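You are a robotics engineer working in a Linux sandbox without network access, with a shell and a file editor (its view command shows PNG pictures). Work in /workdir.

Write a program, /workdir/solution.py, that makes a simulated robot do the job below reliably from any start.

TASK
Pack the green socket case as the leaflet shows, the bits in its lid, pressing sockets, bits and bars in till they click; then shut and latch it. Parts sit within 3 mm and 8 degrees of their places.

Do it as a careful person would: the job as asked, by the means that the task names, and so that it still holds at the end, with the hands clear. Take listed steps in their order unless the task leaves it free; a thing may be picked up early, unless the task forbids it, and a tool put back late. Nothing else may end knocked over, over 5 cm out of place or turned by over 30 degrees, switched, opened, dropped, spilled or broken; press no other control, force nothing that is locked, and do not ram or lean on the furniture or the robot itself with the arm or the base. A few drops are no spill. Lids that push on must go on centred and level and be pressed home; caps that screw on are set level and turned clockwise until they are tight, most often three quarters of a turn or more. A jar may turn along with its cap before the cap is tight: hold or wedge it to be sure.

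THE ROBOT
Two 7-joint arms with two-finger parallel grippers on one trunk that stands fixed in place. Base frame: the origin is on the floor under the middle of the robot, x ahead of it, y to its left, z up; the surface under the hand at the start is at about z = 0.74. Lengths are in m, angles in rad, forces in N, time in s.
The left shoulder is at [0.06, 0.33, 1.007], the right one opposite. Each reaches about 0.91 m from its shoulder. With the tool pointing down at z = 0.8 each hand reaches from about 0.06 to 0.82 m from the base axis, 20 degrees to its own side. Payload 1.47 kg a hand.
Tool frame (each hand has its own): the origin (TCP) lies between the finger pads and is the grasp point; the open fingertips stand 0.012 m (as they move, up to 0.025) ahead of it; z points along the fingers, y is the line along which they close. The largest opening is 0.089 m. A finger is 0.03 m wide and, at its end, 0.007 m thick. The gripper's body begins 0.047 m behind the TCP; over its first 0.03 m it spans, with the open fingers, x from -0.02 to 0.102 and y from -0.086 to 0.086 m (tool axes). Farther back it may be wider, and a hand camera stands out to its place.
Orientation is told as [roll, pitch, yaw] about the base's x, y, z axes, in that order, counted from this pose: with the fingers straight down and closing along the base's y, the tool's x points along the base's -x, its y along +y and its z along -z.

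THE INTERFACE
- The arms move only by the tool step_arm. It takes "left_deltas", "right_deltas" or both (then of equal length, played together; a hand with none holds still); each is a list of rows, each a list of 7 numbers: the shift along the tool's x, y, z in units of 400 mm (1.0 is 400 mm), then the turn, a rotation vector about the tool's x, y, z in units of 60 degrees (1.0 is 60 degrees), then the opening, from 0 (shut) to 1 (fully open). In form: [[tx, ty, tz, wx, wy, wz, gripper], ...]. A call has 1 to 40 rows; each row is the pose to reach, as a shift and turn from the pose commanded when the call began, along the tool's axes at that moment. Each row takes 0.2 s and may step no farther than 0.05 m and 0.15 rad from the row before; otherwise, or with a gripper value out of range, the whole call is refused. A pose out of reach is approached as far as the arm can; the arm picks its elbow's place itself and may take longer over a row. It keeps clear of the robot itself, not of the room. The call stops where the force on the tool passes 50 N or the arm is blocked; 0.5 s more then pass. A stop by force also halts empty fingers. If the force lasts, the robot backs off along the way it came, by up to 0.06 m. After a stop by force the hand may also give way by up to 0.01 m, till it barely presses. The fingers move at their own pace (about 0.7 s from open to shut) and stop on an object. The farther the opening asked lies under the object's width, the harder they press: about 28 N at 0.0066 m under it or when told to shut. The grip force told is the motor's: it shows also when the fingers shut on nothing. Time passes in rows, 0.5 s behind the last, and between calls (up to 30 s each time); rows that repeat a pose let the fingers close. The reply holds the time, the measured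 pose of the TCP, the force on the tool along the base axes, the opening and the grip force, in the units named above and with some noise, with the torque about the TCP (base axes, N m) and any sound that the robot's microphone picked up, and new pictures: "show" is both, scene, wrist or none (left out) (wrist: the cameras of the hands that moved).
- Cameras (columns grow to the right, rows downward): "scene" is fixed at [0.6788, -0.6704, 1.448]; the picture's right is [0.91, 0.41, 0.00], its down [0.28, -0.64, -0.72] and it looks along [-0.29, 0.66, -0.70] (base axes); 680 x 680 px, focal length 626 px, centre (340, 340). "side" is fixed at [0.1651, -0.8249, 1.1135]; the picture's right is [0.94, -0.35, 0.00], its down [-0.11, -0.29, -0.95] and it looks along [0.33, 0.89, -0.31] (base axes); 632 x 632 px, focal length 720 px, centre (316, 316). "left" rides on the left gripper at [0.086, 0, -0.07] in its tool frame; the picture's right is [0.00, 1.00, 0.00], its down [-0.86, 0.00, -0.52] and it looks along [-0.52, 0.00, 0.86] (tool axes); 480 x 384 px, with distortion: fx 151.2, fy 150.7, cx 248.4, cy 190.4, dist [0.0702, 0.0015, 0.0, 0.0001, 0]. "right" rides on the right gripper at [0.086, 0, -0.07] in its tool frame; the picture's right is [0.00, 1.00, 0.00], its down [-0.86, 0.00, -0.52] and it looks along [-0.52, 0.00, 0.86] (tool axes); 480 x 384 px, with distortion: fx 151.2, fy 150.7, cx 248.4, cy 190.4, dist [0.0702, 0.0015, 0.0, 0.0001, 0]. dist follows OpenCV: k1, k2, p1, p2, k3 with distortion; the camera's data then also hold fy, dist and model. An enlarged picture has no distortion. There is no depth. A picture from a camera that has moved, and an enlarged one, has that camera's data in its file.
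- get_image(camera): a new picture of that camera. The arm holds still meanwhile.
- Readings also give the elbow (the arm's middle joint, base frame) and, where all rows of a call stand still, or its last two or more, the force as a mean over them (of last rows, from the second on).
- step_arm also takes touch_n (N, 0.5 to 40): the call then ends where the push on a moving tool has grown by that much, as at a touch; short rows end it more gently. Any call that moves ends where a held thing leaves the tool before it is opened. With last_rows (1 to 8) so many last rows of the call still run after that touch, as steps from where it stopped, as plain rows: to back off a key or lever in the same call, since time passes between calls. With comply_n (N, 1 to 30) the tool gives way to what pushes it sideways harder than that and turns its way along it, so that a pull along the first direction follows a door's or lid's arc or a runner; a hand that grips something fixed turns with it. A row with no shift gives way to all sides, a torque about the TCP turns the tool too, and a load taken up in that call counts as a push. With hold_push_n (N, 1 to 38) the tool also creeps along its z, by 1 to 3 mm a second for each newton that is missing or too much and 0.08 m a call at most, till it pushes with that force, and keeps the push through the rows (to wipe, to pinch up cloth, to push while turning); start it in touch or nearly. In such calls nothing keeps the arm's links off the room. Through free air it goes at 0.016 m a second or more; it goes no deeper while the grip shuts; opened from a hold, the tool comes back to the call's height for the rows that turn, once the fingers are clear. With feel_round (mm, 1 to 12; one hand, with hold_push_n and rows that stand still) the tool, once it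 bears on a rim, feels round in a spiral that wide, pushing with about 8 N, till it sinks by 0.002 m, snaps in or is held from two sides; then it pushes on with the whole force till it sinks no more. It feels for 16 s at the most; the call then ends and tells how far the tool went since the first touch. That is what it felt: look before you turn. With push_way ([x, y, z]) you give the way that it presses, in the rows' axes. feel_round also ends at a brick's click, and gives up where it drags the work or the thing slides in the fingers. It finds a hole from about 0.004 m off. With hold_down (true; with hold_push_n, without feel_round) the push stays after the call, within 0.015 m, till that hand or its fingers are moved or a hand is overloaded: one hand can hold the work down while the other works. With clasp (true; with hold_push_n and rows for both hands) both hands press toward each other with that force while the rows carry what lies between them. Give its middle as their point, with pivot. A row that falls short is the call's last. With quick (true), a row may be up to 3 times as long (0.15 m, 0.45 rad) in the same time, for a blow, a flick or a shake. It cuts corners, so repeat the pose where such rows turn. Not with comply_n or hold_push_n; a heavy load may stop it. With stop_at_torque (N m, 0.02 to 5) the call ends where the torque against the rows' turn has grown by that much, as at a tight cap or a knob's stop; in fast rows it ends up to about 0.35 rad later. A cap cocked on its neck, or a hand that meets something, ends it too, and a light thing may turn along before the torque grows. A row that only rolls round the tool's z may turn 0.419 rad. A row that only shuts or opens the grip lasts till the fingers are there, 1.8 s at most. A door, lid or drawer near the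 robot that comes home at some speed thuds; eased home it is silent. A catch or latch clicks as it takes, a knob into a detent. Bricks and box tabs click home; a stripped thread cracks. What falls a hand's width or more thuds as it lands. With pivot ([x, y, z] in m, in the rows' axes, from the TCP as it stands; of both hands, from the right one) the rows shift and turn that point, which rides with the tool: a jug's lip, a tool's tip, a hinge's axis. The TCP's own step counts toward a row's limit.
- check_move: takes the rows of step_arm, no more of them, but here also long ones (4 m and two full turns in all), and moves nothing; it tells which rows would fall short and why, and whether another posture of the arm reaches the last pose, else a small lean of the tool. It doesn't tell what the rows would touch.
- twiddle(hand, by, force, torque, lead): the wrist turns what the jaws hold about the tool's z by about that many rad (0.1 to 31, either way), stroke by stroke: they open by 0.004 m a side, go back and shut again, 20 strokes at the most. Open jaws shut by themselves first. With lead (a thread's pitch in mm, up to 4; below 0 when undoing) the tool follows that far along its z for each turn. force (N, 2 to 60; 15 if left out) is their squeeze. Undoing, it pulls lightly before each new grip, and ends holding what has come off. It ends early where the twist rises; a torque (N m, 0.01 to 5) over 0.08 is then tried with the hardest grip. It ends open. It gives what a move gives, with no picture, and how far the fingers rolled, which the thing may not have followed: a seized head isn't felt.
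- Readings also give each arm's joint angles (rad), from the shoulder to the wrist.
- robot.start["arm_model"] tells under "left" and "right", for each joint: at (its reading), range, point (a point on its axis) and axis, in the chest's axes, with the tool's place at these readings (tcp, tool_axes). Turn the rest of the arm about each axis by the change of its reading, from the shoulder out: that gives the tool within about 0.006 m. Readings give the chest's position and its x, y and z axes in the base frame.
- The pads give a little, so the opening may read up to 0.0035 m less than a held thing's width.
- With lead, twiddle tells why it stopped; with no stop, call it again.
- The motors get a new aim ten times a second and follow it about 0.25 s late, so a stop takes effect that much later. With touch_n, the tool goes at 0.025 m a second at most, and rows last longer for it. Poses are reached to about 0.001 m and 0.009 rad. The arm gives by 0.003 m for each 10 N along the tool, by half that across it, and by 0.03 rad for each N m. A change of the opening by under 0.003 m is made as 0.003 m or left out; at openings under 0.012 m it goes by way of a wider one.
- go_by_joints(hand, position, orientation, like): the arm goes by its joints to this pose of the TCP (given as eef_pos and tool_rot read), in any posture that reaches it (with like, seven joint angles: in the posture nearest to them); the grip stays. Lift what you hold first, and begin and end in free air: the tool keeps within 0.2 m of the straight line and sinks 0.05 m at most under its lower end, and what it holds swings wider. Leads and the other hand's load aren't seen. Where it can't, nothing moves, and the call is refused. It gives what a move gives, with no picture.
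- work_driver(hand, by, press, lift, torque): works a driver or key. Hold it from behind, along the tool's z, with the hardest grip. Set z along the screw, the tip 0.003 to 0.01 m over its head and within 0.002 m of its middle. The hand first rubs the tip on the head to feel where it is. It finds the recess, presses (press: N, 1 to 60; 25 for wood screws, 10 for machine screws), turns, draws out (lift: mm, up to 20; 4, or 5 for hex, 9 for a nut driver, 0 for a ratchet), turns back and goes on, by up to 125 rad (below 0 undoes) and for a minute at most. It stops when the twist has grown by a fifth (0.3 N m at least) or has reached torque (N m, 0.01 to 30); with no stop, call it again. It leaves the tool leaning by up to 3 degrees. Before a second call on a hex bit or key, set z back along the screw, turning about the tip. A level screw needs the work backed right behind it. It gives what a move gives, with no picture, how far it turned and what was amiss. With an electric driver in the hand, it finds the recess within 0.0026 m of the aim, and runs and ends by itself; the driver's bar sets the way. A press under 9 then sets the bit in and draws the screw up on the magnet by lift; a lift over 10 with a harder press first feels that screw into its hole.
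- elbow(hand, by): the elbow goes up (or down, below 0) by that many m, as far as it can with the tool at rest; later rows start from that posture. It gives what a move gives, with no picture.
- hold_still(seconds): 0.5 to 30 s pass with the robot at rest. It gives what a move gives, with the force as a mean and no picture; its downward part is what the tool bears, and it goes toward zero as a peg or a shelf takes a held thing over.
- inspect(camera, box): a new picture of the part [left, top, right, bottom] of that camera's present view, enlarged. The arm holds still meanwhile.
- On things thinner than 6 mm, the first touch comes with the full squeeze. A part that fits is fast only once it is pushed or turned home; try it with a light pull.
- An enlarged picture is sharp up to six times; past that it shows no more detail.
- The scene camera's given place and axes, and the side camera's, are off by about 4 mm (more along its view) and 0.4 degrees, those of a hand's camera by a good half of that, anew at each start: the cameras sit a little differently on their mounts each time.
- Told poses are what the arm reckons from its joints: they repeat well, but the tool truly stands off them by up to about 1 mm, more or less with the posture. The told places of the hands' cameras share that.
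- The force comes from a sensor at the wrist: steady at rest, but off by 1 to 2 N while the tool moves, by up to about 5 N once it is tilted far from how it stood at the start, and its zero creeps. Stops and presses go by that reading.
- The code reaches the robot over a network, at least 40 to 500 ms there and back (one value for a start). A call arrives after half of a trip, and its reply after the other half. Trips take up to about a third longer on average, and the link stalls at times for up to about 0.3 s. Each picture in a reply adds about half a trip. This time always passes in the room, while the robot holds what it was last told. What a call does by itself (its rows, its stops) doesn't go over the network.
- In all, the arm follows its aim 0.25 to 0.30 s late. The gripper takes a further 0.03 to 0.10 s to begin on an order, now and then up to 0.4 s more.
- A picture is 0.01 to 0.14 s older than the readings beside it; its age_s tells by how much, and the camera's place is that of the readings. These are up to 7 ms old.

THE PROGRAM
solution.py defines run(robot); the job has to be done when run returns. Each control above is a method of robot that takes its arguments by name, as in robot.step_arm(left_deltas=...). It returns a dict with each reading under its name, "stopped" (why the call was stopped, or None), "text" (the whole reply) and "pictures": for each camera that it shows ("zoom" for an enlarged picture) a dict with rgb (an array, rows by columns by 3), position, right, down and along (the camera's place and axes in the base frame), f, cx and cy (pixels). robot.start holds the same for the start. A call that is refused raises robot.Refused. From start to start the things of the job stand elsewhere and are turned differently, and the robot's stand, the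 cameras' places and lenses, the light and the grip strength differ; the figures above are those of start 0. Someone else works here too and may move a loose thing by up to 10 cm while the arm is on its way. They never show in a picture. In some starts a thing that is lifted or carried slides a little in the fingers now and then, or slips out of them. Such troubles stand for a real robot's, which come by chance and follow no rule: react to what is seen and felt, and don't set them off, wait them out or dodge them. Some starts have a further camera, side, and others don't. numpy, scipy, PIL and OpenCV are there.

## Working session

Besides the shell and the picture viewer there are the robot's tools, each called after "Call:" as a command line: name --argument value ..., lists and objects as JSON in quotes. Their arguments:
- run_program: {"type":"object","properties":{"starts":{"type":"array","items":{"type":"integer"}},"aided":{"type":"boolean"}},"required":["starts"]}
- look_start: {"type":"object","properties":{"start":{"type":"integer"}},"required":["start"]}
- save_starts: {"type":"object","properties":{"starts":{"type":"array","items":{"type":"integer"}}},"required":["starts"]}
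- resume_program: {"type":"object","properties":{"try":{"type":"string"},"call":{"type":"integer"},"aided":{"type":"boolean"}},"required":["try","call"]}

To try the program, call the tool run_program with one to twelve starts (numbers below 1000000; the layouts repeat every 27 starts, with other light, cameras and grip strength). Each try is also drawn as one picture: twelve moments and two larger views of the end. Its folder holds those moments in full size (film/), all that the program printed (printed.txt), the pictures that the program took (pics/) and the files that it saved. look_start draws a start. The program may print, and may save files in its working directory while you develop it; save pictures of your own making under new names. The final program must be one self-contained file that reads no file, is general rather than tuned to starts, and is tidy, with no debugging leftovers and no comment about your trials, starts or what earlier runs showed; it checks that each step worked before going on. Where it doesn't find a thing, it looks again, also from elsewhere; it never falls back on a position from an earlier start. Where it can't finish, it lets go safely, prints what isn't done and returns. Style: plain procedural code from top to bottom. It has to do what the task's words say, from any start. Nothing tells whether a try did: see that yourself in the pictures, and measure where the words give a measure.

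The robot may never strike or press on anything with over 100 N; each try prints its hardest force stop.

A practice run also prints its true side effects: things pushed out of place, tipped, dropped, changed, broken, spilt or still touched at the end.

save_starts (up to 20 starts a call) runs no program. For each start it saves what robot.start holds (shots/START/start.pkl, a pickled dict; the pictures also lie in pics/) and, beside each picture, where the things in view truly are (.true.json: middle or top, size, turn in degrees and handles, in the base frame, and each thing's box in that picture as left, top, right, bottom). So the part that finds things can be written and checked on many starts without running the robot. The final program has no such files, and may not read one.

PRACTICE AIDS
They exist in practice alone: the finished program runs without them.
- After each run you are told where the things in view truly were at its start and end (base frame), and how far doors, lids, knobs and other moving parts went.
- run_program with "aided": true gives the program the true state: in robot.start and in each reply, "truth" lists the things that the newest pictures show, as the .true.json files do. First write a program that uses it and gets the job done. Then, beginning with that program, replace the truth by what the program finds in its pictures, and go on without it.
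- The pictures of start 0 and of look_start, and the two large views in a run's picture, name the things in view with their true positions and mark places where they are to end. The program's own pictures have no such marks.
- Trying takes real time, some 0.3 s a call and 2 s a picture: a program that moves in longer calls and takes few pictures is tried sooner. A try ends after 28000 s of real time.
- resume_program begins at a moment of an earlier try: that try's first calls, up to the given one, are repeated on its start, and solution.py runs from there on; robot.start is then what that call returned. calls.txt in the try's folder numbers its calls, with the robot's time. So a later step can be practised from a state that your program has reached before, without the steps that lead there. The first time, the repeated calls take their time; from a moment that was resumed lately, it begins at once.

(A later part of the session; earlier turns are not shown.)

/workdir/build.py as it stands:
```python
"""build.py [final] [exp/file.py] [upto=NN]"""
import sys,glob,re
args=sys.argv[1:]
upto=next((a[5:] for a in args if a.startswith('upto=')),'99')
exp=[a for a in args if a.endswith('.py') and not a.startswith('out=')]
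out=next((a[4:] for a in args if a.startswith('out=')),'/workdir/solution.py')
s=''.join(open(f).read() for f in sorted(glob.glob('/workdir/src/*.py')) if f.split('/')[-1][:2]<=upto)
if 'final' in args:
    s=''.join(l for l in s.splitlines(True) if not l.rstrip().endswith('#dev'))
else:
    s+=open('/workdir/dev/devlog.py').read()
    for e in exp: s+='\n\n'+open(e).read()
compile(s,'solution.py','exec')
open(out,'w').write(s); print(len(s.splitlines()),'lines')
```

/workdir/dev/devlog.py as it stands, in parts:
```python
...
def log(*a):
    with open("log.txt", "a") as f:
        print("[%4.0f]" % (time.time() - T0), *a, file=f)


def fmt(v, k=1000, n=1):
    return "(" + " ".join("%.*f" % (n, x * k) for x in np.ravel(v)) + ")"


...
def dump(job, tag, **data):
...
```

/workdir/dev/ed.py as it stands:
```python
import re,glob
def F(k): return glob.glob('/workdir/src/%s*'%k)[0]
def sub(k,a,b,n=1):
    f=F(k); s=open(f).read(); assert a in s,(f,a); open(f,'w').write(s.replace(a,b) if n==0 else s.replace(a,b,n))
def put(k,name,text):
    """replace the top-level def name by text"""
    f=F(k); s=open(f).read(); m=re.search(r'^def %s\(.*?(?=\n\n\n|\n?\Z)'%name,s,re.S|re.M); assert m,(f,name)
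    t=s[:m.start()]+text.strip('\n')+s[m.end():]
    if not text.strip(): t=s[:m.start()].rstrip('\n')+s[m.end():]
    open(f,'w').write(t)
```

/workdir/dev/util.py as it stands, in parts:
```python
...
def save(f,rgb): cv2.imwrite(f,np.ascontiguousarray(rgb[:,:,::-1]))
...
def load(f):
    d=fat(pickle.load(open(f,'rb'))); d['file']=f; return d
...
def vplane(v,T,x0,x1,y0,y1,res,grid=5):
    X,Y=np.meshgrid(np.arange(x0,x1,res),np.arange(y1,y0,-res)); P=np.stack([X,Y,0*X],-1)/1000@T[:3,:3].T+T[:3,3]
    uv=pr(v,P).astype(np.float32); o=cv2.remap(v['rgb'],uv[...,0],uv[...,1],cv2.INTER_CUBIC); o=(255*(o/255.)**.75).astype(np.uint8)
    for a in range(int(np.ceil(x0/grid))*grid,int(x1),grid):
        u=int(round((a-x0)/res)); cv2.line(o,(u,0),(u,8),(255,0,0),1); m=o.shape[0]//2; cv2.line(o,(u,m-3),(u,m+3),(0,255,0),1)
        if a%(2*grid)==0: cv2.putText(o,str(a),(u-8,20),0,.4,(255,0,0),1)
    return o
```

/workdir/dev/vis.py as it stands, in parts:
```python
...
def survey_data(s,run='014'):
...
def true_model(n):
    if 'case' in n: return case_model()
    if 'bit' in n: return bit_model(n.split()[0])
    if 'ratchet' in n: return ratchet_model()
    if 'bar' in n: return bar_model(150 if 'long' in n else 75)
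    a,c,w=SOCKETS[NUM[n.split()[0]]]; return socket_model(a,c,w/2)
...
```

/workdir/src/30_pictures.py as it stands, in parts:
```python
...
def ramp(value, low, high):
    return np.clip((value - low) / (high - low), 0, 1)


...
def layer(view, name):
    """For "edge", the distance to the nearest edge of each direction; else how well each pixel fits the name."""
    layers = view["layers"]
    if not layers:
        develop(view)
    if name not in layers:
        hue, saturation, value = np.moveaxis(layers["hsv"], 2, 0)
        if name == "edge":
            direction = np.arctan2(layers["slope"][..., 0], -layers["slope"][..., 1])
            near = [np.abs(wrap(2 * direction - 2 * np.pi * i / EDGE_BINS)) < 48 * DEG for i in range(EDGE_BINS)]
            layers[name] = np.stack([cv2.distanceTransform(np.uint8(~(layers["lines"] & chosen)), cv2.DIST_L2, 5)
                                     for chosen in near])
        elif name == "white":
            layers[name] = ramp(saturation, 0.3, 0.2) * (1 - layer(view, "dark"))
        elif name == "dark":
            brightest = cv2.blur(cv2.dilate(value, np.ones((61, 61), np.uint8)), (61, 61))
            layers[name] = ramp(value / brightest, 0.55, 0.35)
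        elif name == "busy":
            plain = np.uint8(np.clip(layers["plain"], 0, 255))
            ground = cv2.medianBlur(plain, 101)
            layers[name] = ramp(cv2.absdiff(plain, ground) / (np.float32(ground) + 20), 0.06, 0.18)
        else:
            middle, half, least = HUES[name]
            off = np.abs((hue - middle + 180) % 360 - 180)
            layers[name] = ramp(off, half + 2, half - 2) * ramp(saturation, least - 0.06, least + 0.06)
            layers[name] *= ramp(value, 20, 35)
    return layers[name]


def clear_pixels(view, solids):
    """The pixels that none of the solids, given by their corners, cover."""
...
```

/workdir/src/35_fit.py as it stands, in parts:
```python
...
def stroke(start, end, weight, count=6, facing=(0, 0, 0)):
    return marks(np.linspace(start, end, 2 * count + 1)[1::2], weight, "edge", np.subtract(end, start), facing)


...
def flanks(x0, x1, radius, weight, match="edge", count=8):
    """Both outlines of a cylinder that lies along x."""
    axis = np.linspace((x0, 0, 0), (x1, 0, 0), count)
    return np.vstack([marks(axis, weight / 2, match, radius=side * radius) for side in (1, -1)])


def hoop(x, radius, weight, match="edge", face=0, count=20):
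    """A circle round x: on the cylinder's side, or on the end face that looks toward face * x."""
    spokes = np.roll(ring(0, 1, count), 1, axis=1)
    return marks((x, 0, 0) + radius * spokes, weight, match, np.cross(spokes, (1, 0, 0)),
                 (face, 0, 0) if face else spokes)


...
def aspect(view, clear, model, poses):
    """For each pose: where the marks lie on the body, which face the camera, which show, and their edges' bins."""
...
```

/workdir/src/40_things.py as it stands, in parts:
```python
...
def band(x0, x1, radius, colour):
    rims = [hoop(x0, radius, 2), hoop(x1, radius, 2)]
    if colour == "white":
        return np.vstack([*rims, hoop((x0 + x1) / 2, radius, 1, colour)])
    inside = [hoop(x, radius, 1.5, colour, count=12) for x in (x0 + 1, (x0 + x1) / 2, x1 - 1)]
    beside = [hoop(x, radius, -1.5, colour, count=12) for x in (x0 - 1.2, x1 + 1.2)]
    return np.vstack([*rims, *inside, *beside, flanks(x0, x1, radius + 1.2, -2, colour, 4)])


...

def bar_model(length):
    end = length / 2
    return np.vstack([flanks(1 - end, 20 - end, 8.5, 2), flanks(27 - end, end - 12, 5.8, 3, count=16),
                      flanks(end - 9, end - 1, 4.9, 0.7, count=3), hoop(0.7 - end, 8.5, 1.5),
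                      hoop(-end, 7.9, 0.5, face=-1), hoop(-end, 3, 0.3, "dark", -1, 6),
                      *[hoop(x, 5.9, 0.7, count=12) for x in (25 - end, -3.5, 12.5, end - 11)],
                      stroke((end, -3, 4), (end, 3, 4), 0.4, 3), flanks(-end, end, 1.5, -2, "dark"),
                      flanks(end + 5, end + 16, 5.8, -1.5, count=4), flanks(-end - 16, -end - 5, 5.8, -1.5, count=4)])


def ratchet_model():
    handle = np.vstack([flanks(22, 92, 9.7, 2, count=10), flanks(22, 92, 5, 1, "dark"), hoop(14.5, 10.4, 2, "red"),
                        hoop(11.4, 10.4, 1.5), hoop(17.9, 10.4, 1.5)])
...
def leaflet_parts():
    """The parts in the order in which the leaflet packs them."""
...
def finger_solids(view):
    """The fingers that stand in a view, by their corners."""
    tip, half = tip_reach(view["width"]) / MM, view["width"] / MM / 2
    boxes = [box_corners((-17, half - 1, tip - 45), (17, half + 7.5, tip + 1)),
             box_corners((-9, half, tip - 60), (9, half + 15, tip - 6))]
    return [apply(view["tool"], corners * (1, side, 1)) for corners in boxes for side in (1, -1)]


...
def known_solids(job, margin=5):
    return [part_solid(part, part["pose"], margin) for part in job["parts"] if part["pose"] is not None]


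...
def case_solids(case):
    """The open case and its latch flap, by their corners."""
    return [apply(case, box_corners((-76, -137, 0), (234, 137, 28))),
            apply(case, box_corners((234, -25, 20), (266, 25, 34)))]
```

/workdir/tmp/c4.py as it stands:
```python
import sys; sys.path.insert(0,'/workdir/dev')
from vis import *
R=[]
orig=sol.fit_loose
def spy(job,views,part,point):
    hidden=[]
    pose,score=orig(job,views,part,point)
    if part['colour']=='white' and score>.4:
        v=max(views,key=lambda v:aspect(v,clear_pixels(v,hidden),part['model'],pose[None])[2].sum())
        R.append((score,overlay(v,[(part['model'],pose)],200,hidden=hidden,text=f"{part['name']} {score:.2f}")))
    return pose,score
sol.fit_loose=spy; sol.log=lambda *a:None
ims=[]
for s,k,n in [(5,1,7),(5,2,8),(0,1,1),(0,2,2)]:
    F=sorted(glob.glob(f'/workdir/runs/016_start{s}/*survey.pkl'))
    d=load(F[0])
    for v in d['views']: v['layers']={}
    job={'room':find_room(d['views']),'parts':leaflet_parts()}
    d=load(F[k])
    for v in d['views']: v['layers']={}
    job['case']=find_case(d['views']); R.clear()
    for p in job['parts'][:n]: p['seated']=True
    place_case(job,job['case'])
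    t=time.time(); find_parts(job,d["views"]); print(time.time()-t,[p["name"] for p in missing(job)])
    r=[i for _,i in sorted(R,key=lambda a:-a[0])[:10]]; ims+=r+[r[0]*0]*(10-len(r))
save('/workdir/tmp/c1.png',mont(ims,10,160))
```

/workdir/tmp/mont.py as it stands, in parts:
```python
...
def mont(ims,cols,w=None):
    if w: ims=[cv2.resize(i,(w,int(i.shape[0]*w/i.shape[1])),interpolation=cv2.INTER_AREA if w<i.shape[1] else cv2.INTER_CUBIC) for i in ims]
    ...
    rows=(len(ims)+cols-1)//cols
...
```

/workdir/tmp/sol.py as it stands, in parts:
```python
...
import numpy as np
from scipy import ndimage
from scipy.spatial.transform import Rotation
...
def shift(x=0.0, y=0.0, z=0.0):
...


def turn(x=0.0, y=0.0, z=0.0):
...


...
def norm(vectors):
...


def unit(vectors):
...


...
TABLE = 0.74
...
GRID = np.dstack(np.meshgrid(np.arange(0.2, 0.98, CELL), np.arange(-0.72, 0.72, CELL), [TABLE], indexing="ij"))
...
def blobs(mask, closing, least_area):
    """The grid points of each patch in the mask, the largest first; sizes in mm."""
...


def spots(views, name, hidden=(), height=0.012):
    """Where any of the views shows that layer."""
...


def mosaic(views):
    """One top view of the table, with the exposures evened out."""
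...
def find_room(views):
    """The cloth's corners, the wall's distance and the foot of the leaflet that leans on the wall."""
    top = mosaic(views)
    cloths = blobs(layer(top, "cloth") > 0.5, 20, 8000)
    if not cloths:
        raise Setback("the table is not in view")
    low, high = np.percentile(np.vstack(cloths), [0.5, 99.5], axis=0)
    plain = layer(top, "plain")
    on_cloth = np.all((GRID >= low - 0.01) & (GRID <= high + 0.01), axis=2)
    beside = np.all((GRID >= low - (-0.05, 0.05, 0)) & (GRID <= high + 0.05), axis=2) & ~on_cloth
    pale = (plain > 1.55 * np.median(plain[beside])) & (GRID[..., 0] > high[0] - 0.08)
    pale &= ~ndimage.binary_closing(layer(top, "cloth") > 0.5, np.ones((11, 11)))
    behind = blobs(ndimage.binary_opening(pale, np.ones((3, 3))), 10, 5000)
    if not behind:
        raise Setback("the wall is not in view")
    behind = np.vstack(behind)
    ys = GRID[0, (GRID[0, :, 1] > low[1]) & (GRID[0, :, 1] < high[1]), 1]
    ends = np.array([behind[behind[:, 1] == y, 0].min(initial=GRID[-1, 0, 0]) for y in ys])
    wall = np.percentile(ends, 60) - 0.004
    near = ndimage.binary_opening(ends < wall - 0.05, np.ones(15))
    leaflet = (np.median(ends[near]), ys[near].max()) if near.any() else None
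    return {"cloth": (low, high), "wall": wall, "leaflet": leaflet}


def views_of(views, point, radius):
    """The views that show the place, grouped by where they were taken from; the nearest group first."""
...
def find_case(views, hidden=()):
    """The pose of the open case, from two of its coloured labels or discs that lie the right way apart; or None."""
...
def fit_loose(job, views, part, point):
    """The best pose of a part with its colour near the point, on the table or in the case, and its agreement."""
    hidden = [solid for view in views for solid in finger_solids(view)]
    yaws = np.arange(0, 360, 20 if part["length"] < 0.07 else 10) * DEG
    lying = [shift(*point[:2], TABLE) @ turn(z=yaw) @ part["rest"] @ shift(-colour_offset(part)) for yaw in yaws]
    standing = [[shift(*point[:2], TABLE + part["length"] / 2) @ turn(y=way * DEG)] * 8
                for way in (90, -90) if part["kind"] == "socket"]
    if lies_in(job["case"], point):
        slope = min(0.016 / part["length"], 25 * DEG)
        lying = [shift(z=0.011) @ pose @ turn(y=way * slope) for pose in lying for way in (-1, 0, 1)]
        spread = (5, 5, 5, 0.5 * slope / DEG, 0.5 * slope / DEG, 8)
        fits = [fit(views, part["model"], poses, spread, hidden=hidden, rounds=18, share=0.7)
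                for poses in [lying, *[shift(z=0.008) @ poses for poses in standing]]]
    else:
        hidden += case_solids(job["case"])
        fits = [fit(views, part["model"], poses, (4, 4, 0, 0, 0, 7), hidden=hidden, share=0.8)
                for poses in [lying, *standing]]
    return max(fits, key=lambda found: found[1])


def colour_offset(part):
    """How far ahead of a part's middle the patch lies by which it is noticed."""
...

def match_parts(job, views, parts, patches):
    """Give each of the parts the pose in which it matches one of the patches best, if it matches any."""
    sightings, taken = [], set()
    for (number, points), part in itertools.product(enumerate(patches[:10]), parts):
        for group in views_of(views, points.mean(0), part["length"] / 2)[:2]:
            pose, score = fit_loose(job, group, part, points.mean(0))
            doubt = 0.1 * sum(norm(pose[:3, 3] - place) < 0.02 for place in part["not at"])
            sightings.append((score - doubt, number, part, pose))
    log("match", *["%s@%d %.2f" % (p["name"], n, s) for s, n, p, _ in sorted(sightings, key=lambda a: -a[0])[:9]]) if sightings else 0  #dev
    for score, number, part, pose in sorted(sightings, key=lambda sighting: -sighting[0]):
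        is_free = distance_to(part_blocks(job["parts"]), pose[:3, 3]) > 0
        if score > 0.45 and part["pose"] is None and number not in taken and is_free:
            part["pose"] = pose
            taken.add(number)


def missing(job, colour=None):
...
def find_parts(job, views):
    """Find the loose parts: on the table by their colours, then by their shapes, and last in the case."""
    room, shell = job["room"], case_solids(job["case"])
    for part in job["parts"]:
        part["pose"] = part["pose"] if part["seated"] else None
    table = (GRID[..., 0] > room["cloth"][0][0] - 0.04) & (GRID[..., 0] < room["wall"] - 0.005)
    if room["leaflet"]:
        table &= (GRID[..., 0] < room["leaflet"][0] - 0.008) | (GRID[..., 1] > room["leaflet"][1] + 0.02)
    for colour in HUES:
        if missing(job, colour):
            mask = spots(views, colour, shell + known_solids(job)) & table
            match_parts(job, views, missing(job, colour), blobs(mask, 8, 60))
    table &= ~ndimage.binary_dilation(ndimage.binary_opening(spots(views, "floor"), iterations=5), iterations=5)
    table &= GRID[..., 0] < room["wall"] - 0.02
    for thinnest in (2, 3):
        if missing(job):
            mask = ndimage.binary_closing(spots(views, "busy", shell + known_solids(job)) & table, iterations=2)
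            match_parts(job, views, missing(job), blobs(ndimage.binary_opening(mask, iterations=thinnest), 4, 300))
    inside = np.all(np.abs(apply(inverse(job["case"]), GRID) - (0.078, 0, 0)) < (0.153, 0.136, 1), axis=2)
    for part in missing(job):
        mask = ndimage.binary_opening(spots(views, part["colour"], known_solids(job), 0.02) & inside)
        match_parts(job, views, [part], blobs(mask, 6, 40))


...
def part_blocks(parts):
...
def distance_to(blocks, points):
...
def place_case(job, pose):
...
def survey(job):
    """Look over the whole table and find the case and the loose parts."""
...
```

View /workdir/tmp/c1.png

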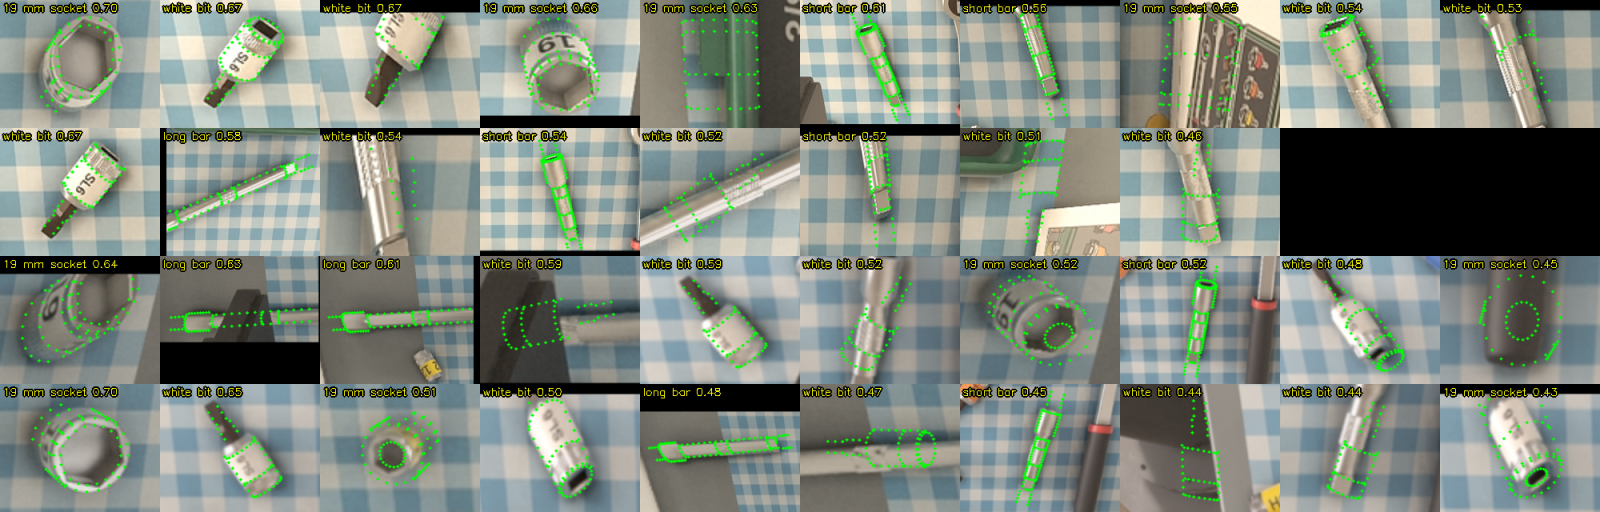

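```bash
cd /workdir; cat > tmp/c6.py <<'E'
import sys; sys.path.insert(0,'/workdir/dev')
from vis import *
sol.log=lambda *a:None
import pickle
# collect bar samples: (view,pose,length)
S=[]
for f in sorted(glob.glob('/workdir/runs/016_start[035]/*_sight.pkl')):
    d=load(f)
    if 'bar' in d['name'] and d['score']>.5: S.append((d['view'],d['pose'],150 if 'long' in d['name'] else 75))
for s in range(6):
    d=survey_data(s); job={'room':find_room(d['views']),'parts':leaflet_parts(),'case':find_case(d['views'])}
    find_parts(job,d['views'])
    for p in job['parts'][8:10]:
        if p['pose'] is None: print('miss',s,p['name']); continue
        v=max(d['views'],key=lambda v:aspect(v,clear_pixels(v,finger_solids(v)),p['model'],p['pose'][None])[2].sum())
        S.append(({**v,'layers':{}},p['pose'],round(p['length']*1000)))
pickle.dump(S,open('/workdir/tmp/bars.pkl','wb'))
ims=[]
for v,T,L in S:
    v['layers']={}
    z=unit(v['camera'][:3,3]-T[:3,3]); y=unit(np.cross(z,T[:3,0])); A=T.copy(); A[:3,1]=y; A[:3,2]=np.cross(T[:3,0],y)
    w=dict(v); w['rgb']=v['rgb'].copy(); w['rgb'][layer(v,'lines')]=(255,0,255)
    ims.append(vplane(w,A,-90,90,-16,16,.35,10))
save('/workdir/tmp/c1.png',mont(ims,3))
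E
timeout 550 python3 tmp/c6.py
```

```text
miss 1 short bar
```

View /workdir/tmp/c1.png

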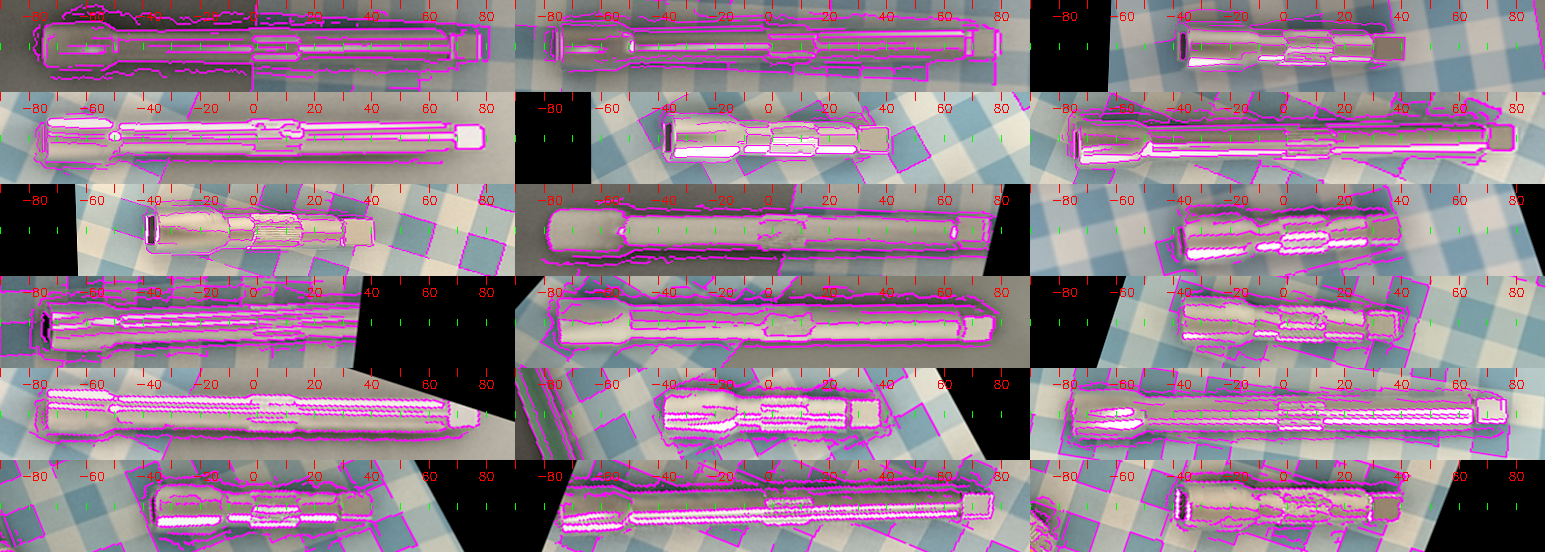

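```bash
cd /workdir; python3 - <<'E'
import sys; sys.path.insert(0,'dev')
from ed import *
put('40','bar_model','''
def bar_model(length):
    end = length / 2
    outline = [flanks(1 - end, 19 - end, 8.5, 2.5), flanks(22 - end, 24 - end, 7.2, 0.7, count=2),
               flanks(28 - end, -5, 5.7, 1.5), flanks(-2, 11, 6.3, 0.7, count=4), flanks(14, end - 12, 5.7, 1.5),
               flanks(end - 9, end - 1, 4.9, 0.7, count=3)]
    ends = [hoop(0.7 - end, 8.5, 1.5), hoop(-end, 7.9, 0.5, face=-1), hoop(-end, 3, 0.3, "dark", -1, 6),
            hoop(end - 11, 5.7, 0.7, count=12), stroke((end, -3, 4), (end, 3, 4), 0.5, 3)]
    not_there = [flanks(-end, end, 1.5, -2, "dark"), flanks(-end, end, 1.5, -2, "cloth"),
                 flanks(end + 7, end + 18, 5.7, -1, count=4), flanks(-end - 18, -end - 7, 5.7, -1, count=4)]
    return np.vstack(outline + ends + not_there)
''')
sub('40','''        return np.vstack([*rims, hoop((x0 + x1) / 2, radius, 1, colour)])''','''        return np.vstack([*rims, hoop((x0 + x1) / 2, radius, 2, colour),
                          *[flanks(x0, x1, 0.6 * radius, -2, stray, 4) for stray in ("cloth", "shell")]])''')
put('45','match_parts','''
def match_parts(job, views, parts, patches):
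    """Share the patches out among the parts so that they match best, and give those that match their poses."""
    scores, poses = np.full((len(parts), min(len(patches), 10)), 0.45), {}
    for i, j in np.ndindex(*scores.shape):
        for group in views_of(views, patches[j].mean(0), parts[i]["length"] / 2)[:2]:
            pose, score = fit_loose(job, group, parts[i], patches[j].mean(0))
            score -= 0.1 * sum(norm(pose[:3, 3] - place) < 0.02 for place in parts[i]["not at"])
            if score > scores[i, j] and distance_to(part_blocks(job["parts"]), pose[:3, 3]) > 0:
                scores[i, j], poses[i, j] = score, pose
    for i, j in zip(*optimize.linear_sum_assignment(-(scores - 0.45) ** 2)):
        parts[i]["pose"] = poses.get((i, j))
    log("match", *["%s %s" % (p["name"], fmt(np.where(s > .45, s, 0), 100, 0)) for p, s in zip(parts, scores)])  #dev
''')
sub('10','from scipy import ndimage','from scipy import ndimage, optimize')
E
cat > tmp/c7.py <<'E'
import sys; sys.path.insert(0,'/workdir/dev')
from vis import *
sol.log=lambda *a: print(' ',*a[1:]) if a[0]=='match' and any('white' in x or 'bar' in x for x in a) else 0
for s in range(6):
    d=survey_data(s); job={'room':find_room(d['views']),'parts':leaflet_parts(),'case':find_case(d['views'])}
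    print(s); find_parts(job,d['views']); print('   missing',[p['name'] for p in missing(job)],'19:',job['parts'][7]['pose'][2,0])
for s,k,n in [(5,1,7),(5,2,8),(0,1,1),(0,2,2),(0,3,2),(0,5,5)]:
    F=sorted(glob.glob(f'/workdir/runs/016_start{s}/*survey.pkl'))
    d=load(F[0])
    for v in d['views']: v['layers']={}
    job={'room':find_room(d['views']),'parts':leaflet_parts()}
    d=load(F[k])
    for v in d['views']: v['layers']={}
    job['case']=find_case(d['views'])
    for p in job['parts'][:n]: p['seated']=True
    place_case(job,job['case']); print(s,k)
    find_parts(job,d['views']); print('   missing',[p['name'] for p in missing(job)],'19:',job['parts'][7]['pose'][2,0])
E
timeout 570 python3 tmp/c7.py
```

```text
0
  19 mm socket (0 0 63 0 0 0 0 0 0 0) long bar (64 0 0 0 0 0 0 0 0 0) short bar (49 0 0 55 0 0 0 0 0 0) white bit (0 0 0 50 64 0 0 0 0 0)
   missing [] 19: 0.9999999999999999
1
  19 mm socket (0 0 0 0 0 0 0 0 74 0) long bar (0 68 0 0 0 0 0 0 0 0) short bar (0 60 0 59 0 0 0 0 0 0) white bit (50 48 0 0 0 0 0 0 0 0)
   missing [] 19: 1.0
2
  19 mm socket (0 49 0 0 0 0 68 0 0 0) long bar (59 0 0 0 0 0 0 0 0 0) short bar (61 0 59 0 0 0 0 0 0 0) white bit (0 69 50 0 0 0 0 0 0 0)
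   missing [] 19: 0.9999999999999999
3
  19 mm socket (0 0 47 0 0 0 0 75 0 0) long bar (0 65 0 0 0 0 0 0 0 0) short bar (0 49 0 0 73 0 59 0 0 0) white bit (0 0 66 0 49 0 0 0 0 0)
   missing [] 19: 1.0
4
  19 mm socket (51 69 0 0 0 0 0 0 51 0) long bar (0 0 0 58 0 0 0 0 0 0) short bar (0 0 0 52 0 65 0 0 0 0) white bit (0 0 0 0 0 52 0 0 65 0)
   missing [] 19: 1.0
5
  19 mm socket (0 0 0 0 0 47 47 68 0 53) long bar (0 0 54 0 0 0 48 0 0 0) short bar (0 0 0 62 0 0 0 0 0 0) white bit (0 0 47 50 0 66 0 0 0 0)
   missing [] 19: 1.0
5 1
  19 mm socket (55 0 0 46 0 0 71 0 0 0) long bar (0 56 0 0 0 0 0 0 0 0) short bar (48 0 0 61 0 47 0 0 0 0) white bit (46 0 0 55 0 0 0 67 0 0)
   missing [] 19: 1.0
5 2
  long bar (0 0 59 46 0 0 0 0 0 0) short bar (0 0 0 0 60 0 0 0 0 0) white bit (0 0 47 48 51 0 68 0 53 0)
   missing [] 19: 1.0
0 1
  19 mm socket (0 0 60 0 0 0 0 0 0 0) long bar (0 62 0 0 0 0 0 0 0 0) short bar (0 51 0 0 0 55 0 0 0 0) white bit (0 56 0 0 61 47 0 0 0 0)
   missing [] 19: 1.0
0 2
  12 mm socket (0 0 0 0 0 0 0 0 0 47) 19 mm socket (0 0 0 0 0 45 0 69 0 52) long bar (0 0 0 0 0 0 0 0 0 0) short bar (0 0 50 0 0 0 0 0 0 0) white bit (0 0 0 0 0 66 0 0 0 0)
  long bar (0 0 0 0 0 0 0 0 0 0)
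  long bar (0 0 0 0 0 0 0 45 0 0)
   missing [] 19: 1.0
0 3
  12 mm socket (0 0 0 0 0 0 0 0 66 0) 19 mm socket (0 0 64 0 0 0 0 0 0 0) long bar (62 0 0 0 0 0 0 0 0 0) short bar (50 0 0 56 0 0 0 0 0 0) white bit (0 0 0 47 66 0 0 0 0 0)
   missing [] 19: 1.0
0 5
  19 mm socket (0 0 0 0 0 0 45 0 71 0) long bar (0 0 0 0 0 0 0 0 0 0) short bar (0 0 0 52 0 0 0 0 0 0) white bit (0 0 0 45 0 0 68 0 0 0)
  long bar (55 0 0 0 0 0 0 0 0 0)
   missing [] 19: 1.0
```

```bash
cd /workdir; python3 - <<'E'
import sys; sys.path.insert(0,'dev')
from ed import *
sub('30','''0.06, 0.18)
''','''0.06, 0.18)
            layers[name] *= (1 - layer(view, "cloth")) * ramp(cv2.blur(np.float32(layers["lines"]), (31, 31)), 0.04, 0.07)
''')
E
cat > tmp/c8.py <<'E'
import sys; sys.path.insert(0,'/workdir/dev')
from vis import *
import pickle,os
sol.log=lambda *a:0
def sets():
    for s in (0,1,2,4): yield str(s),survey_data(s)['views'],None,0
    for s,k,n in [(5,1,7),(0,2,2),(0,5,5),(3,0,0)]:
        F=sorted(glob.glob(f'/workdir/runs/016_start{s}/*survey.pkl')); V=[load(f)['views'] for f in (F[k],F[0])]
        for v in V[0]+V[1]: v['layers']={}
        yield f'{s}_{k}',*V,n
ims=[]
for name,V,V0,n in sets():
    f=f'/workdir/tmp/job_{name}.pkl'
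    if not os.path.exists(f):
        job={'room':find_room(V0 or V),'parts':leaflet_parts(),'case':find_case(V)}
        for p in job['parts'][:n]: p['seated']=True
        job['parts']=[p for p in job['parts'] if p['colour']!='white']
        place_case(job,job['case']); find_parts(job,V); pickle.dump(job,open(f,'wb'))
    job=pickle.load(open(f,'rb')); room=job['room']
    table = (GRID[..., 0] > room["cloth"][0][0] - 0.04) & (GRID[..., 0] < room["wall"] - 0.02)
    table &= (GRID[..., 0] < room["leaflet"][0] - 0.008) | (GRID[..., 1] > room["leaflet"][1] + 0.02)
    table &= ~ndimage.binary_dilation(ndimage.binary_opening(spots(V, "floor"), iterations=5), iterations=5)
    raw=spots(V,'busy',case_solids(job['case'])+known_solids(job))&table
    m=np.uint8(np.clip(mosaic(V)['rgb'],0,255))
    mask=ndimage.binary_opening(ndimage.binary_closing(raw,iterations=2),iterations=2)
    m[raw]=m[raw]//2+np.uint8([0,100,0]); B=blobs(mask,4,200)
    m[mask&~ndimage.binary_erosion(mask)]=(255,0,0)
    m=np.ascontiguousarray(m[::-1,::-1][int((.98-room['wall'])/.002):][:260,80:-80]); cv2.putText(m,f'{name} {len(B)}',(5,15),0,.5,(255,255,0)); ims.append(m)
save('/workdir/tmp/c1.png',mont(ims,2,760))
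E
timeout 570 python3 tmp/c8.py
```

```text
(no output)
```

View /workdir/tmp/c1.png

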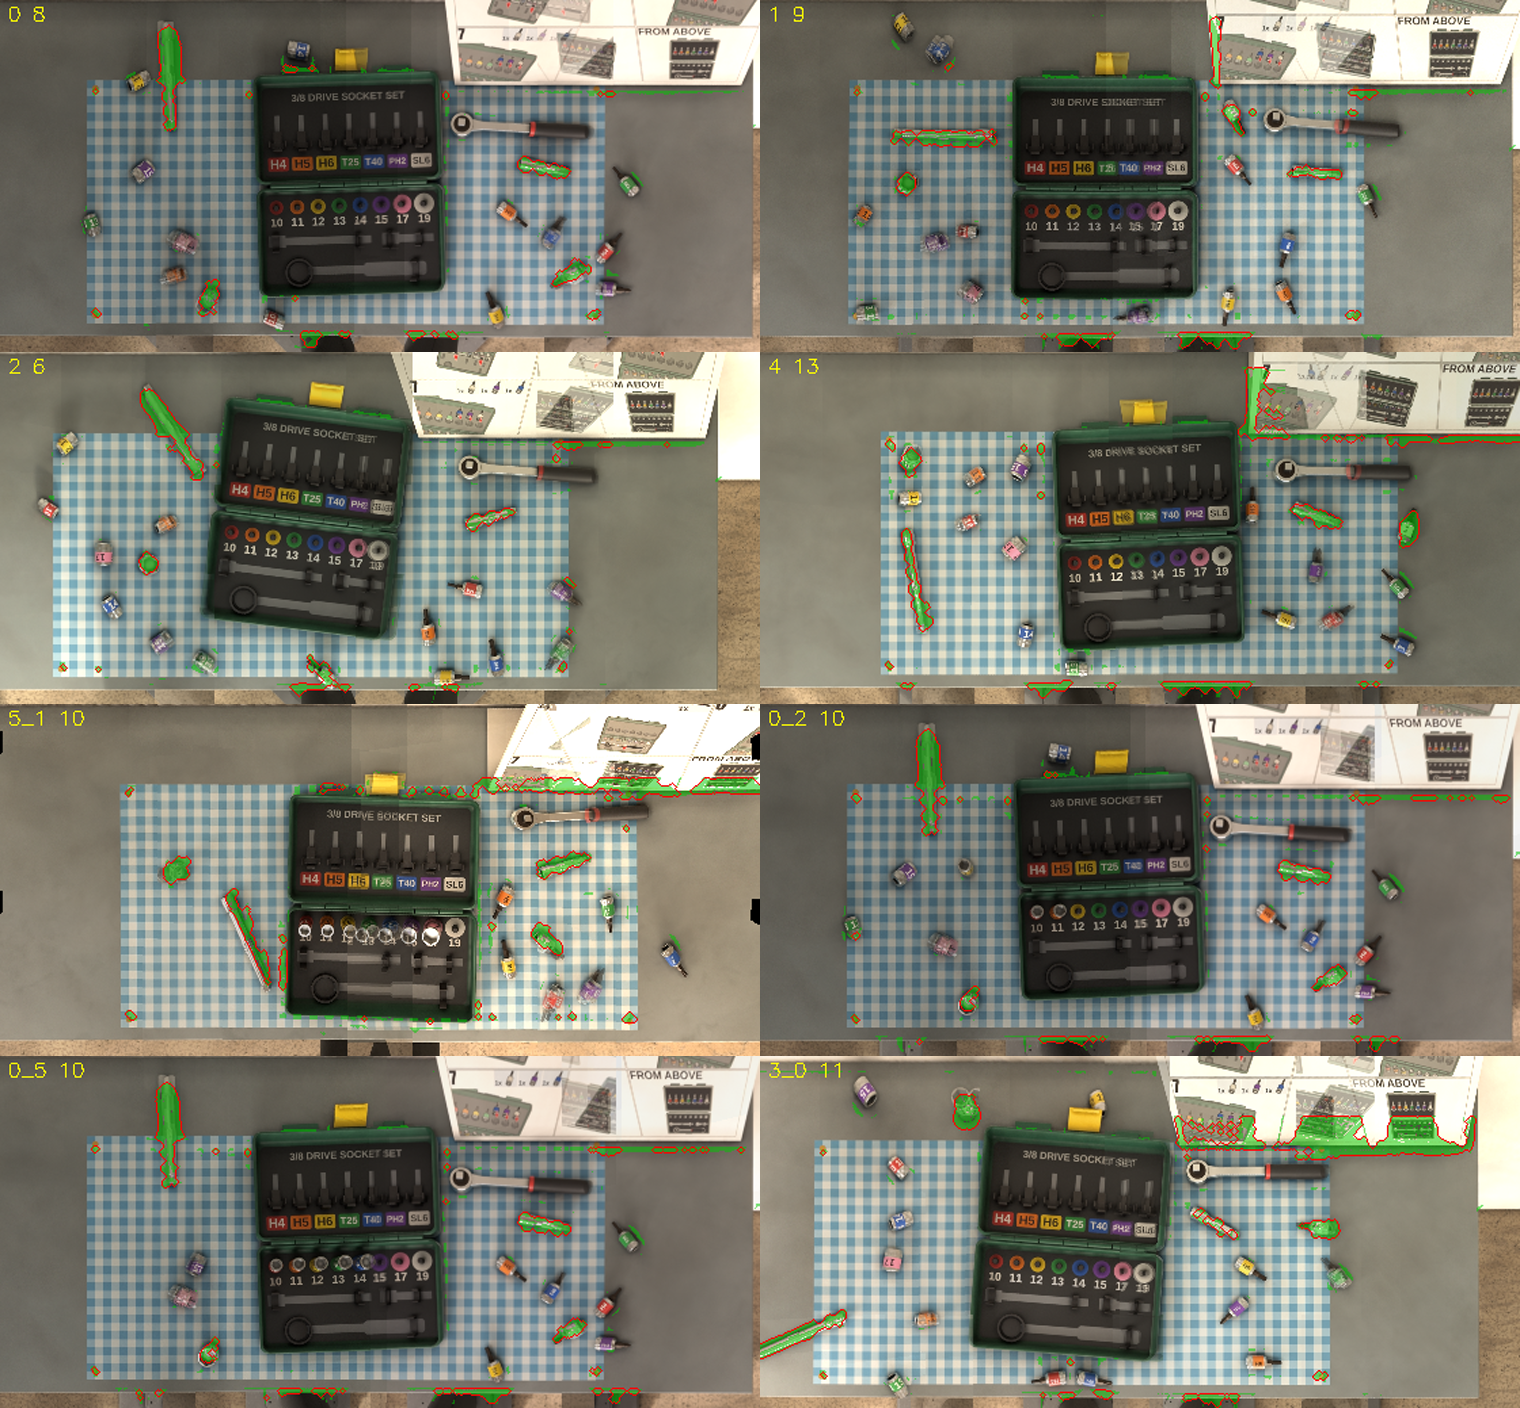

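```bash
cd /workdir; cat > tmp/c9.py <<'E'
import sys; sys.path.insert(0,'/workdir/dev')
from vis import *
import pickle,os
if not os.path.exists('/workdir/tmp/mos.pkl'):
    M={}
    for s in range(6): M[f'14_{s}']=mosaic(survey_data(s)['views'])['rgb']
    for s in (0,3,5):
        for k in range(3): M[f'{s}_{k}']=mosaic(load(sorted(glob.glob(f'/workdir/runs/016_start{s}/*survey.pkl'))[k])['views'])['rgb']
    pickle.dump(M,open('/workdir/tmp/mos.pkl','wb'))
M=pickle.load(open('/workdir/tmp/mos.pkl','rb')); ims=[]
for k,rgb in M.items():
    top={'rgb':rgb,'layers':{}}; sol.mosaic=lambda v:top
    r=find_room(None); lo,hi=r['cloth']
    print(k,'wall-cloth %.3f'%(r['wall']-hi[0]),'foot-cloth %.3f'%(r['leaflet'][0]-hi[0]),'edge-mid %.3f'%(r['leaflet'][1]-(lo[1]+hi[1])/2))
    if k in('3_0','5_0','14_4','0_0'):
        g=rgb.mean(2); m=np.uint8(np.clip(rgb*.7,0,255)); p=np.uint8(np.clip(layer(top,'plain')*.7,0,255))
        ims+=[m[::-1,::-1][:210],np.dstack([p]*3)[::-1,::-1][:210]]
save('/workdir/tmp/c1.png',mont(ims,2,640))
E
timeout 570 python3 tmp/c9.py
```

```text
14_0 wall-cloth 0.120 foot-cloth -0.004 edge-mid -0.152
14_1 wall-cloth 0.120 foot-cloth -0.002 edge-mid -0.189
14_2 wall-cloth 0.122 foot-cloth 0.000 edge-mid -0.140
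14_3 wall-cloth 0.132 foot-cloth 0.005 edge-mid -0.142
14_4 wall-cloth 0.120 foot-cloth 0.008 edge-mid -0.234
14_5 wall-cloth 0.120 foot-cloth 0.011 edge-mid -0.163
0_0 wall-cloth 0.120 foot-cloth -0.004 edge-mid -0.152
0_1 wall-cloth 0.120 foot-cloth -0.004 edge-mid -0.165
0_2 wall-cloth 0.120 foot-cloth -0.002 edge-mid -0.144
3_0 wall-cloth 0.128 foot-cloth 0.050 edge-mid -0.144
3_1 wall-cloth 0.122 foot-cloth 0.004 edge-mid -0.153
3_2 wall-cloth 0.134 foot-cloth 0.002 edge-mid -0.133
5_0 wall-cloth 0.120 foot-cloth 0.022 edge-mid -0.163
5_1 wall-cloth 0.120 foot-cloth 0.012 edge-mid -0.165
5_2 wall-cloth 0.120 foot-cloth 0.048 edge-mid -0.156
```

View /workdir/tmp/c1.png

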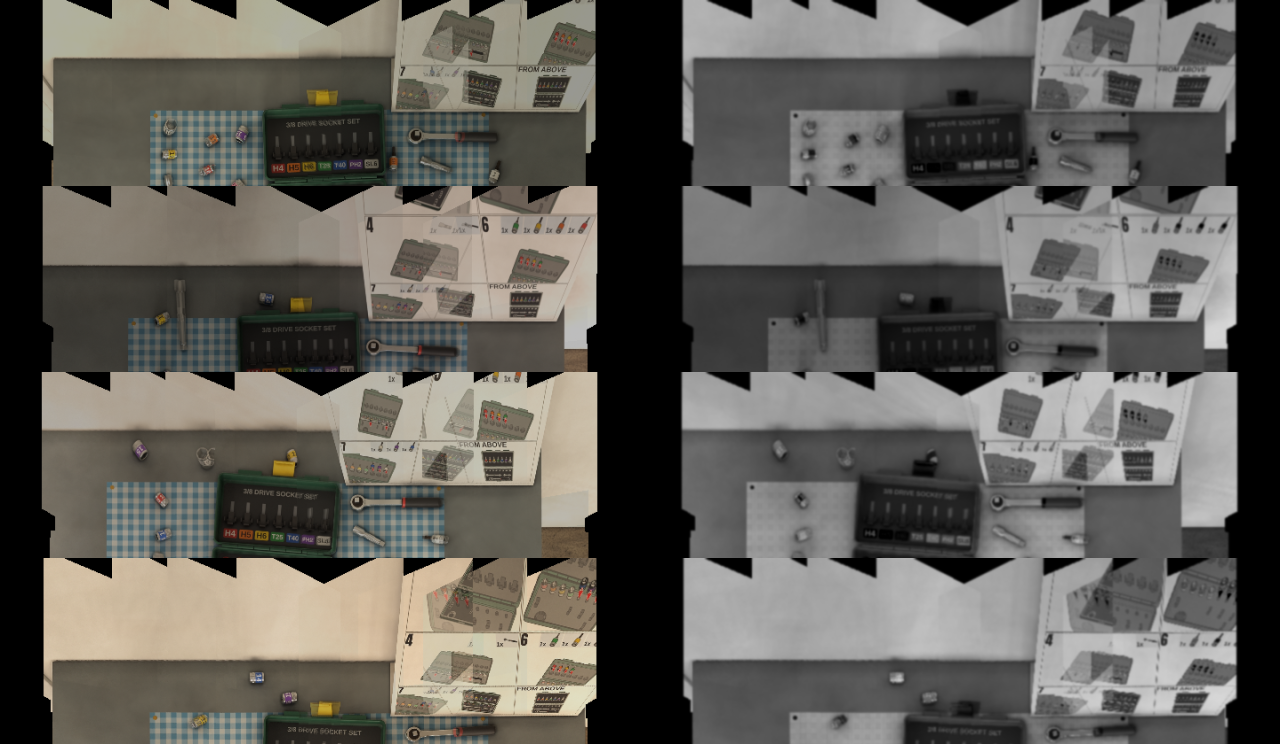

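```bash
cd /workdir; python3 - <<'E'
import sys; sys.path.insert(0,'dev')
from ed import *
sub('45','''    near = ndimage.binary_opening(ends < wall - 0.05, np.ones(15))
    leaflet = (np.median(ends[near]), ys[near].max()) if near.any() else None
''','''    near = ndimage.binary_opening(ndimage.binary_closing(ends < wall - 0.04, np.ones(41)), np.ones(25))
    leaflet = (np.percentile(ends[near], 12), ys[near].max()) if near.any() else None
''')
sub('45','''    pale &= ~ndimage.binary_closing(layer(top, "cloth") > 0.5, np.ones((11, 11)))
''','''    pale &= ~ndimage.binary_closing((layer(top, "cloth") > 0.5) & on_cloth, np.ones((11, 11)))
''')
sub('30','''            layers[name] = ramp(cv2.absdiff(plain, ground) / (np.float32(ground) + 20), 0.06, 0.18)
            layers[name] *= (1 - layer(view, "cloth")) * ramp(cv2.blur(np.float32(layers["lines"]), (31, 31)), 0.04, 0.07)
''','''            contrast = cv2.blur(cv2.absdiff(plain, ground) / (np.float32(ground) + 20), (9, 9))
            texture = cv2.blur(np.float32(layers["lines"]), (31, 31))
            layers[name] = ramp(contrast, 0.04, 0.12) * ramp(texture, 0.04, 0.07) * (1 - layer(view, "cloth"))
''')
sub('45','''    for thinnest in (2, 3):
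        if missing(job):
            mask = ndimage.binary_closing(spots(views, "busy", shell + known_solids(job)) & table, iterations=2)
            match_parts(job, views, missing(job), blobs(ndimage.binary_opening(mask, iterations=thinnest), 4, 300))
''','''    for thinnest in (2, 3):
        if missing(job):
            mask = ndimage.binary_closing(spots(views, "busy", shell + known_solids(job)) & table, iterations=2)
            mask = ndimage.binary_opening(ndimage.binary_fill_holes(mask), iterations=thinnest)
            match_parts(job, views, missing(job), blobs(mask, 4, 220))
''')
sub('45','room["leaflet"][0] - 0.008','room["leaflet"][0] - 0.014')
sub('45','min(len(patches), 10)','min(len(patches), 14)')
sub('45','''    lying = [shift(*point[:2], TABLE) @ turn(z=yaw) @ part["rest"] @ shift(-colour_offset(part)) for yaw in yaws]
''','''    lying = [shift(*point[:2], TABLE) @ turn(z=yaw) @ shift(along - colour_offset(part)) @ part["rest"]
             for yaw in yaws for along in ((0.008, -0.008) if part["colour"] == "white" else (0,))]
''')
E
timeout 570 python3 tmp/c9.py; timeout 500 python3 tmp/c7.py | sed 's/ 0\b/ ./g'
```

```text
14_0 wall-cloth 0.120 foot-cloth -0.004 edge-mid -0.150
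14_1 wall-cloth 0.120 foot-cloth -0.002 edge-mid -0.151
14_2 wall-cloth 0.122 foot-cloth -0.002 edge-mid -0.136
14_3 wall-cloth 0.132 foot-cloth 0.001 edge-mid -0.142
14_4 wall-cloth 0.120 foot-cloth 0.006 edge-mid -0.164
14_5 wall-cloth 0.120 foot-cloth -0.004 edge-mid -0.163
0_0 wall-cloth 0.120 foot-cloth -0.004 edge-mid -0.152
0_1 wall-cloth 0.120 foot-cloth -0.004 edge-mid -0.165
0_2 wall-cloth 0.120 foot-cloth -0.004 edge-mid -0.142
3_0 wall-cloth 0.128 foot-cloth 0.004 edge-mid -0.144
3_1 wall-cloth 0.122 foot-cloth 0.004 edge-mid -0.151
3_2 wall-cloth 0.134 foot-cloth 0.002 edge-mid -0.129
5_0 wall-cloth 0.120 foot-cloth -0.002 edge-mid -0.163
5_1 wall-cloth 0.120 foot-cloth -0.004 edge-mid -0.165
5_2 wall-cloth 0.120 foot-cloth -0.002 edge-mid -0.154
0
  19 mm socket (0 . . 64 . . . . . .) long bar (64 . . . . . . . . .) short bar (47 55 . . . . . . 46 .) white bit (48 48 67 . . . . . . .)
   missing [] 19: 1.0
1
  19 mm socket (0 . . . 74 51 . .) long bar (68 46 47 . . . . .) short bar (60 48 47 62 . . . .) white bit (48 . . . . 77 . .)
   missing [] 19: 1.0
2
  19 mm socket (48 49 . 69 . .) long bar (71 . . . 49 .) short bar (61 . 59 . 52 .) white bit (47 68 49 . . .)
   missing [] 19: 1.0
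3
  19 mm socket (0 75 48 . . . . . . . .) long bar (65 . . . . . 50 . . 48 .) short bar (47 . . . 74 . . . . 50 49) white bit (0 . 67 . 50 48 . . . 45 .)
   missing [] 19: ..9999999999999999
4
  19 mm socket (0 . . 51 74 46 . . . .) long bar (59 47 . . . . . . 47 .) short bar (51 45 64 . . . . . . .) white bit (0 . 60 66 . . . . . .)
   missing [] 19: 1.0
5
  19 mm socket (0 . 47 . 69 48 53 . .) long bar (57 . . . . 50 . . .) short bar (48 62 . . . 59 . . .) white bit (50 54 67 . 46 . . 47 .)
   missing [] 19: 1.0
5 1
  19 mm socket (0 . 63 . 60 70 . . .) long bar (60 . . . 46 . 68 . .) short bar (52 60 . . 49 . 62 . .) white bit (47 54 49 68 . . . . .)
   missing [] 19: 1.0
5 2
  long bar (60 . . . . . . . . .) short bar (49 61 . . 58 . . . . 53) white bit (47 48 68 . 52 . . . . .)
   missing [] 19: 1.0
0 1
  19 mm socket (0 60 . . . . . .) long bar (63 . . . . . . .) short bar (47 . 55 . 58 . . .) white bit (50 . 51 68 . . . .)
   missing [] 19: 1.0
0 2
  12 mm socket (0 . . . 45 . . 48 . . . . .) 19 mm socket (0 . . . 46 69 . 52 . 49 . . .) long bar (61 . . . . . 48 . . . . . .) short bar (51 51 . . . . . . . . . 46 .) white bit (0 . . . 68 . . . . . . . .)
   missing [] 19: 1.0
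0 3
  12 mm socket (0 . . . . 66 . . . .) 19 mm socket (0 . . . 64 . . . . .) long bar (62 . . . . . . 45 . .) short bar (50 56 . . . . 60 . . .) white bit (47 47 69 . . . . . . .)
   missing [] 19: 1.0
0 5
  19 mm socket (0 . . 46 . 71 . . . . 50) long bar (63 . . . 48 . 47 . 47 . .) short bar (51 52 . . . . . . . . .) white bit (0 49 . 68 . . . . 46 . .)
   missing [] 19: ..9999999999999999
```

```bash
cd /workdir; sed -i 's/(5,1,7),(5,2,8),(0,1,1),(0,2,2)/(5,1,7),(5,2,8),(0,1,1),(0,3,2)/; s/text=f"{part\[.name.\]} {score:.2f}"/text=f"{part[chr(110)+chr(97)+chr(109)+chr(101)][:9]} {score:.2f} {int(lies_in(job[chr(99)+chr(97)+chr(115)+chr(101)],point))}",pad=30/' tmp/c4.py; timeout 400 python3 tmp/c4.py
```

```text
14.381485939025879 []
12.953800201416016 []
18.922576665878296 []
21.814305305480957 []
```

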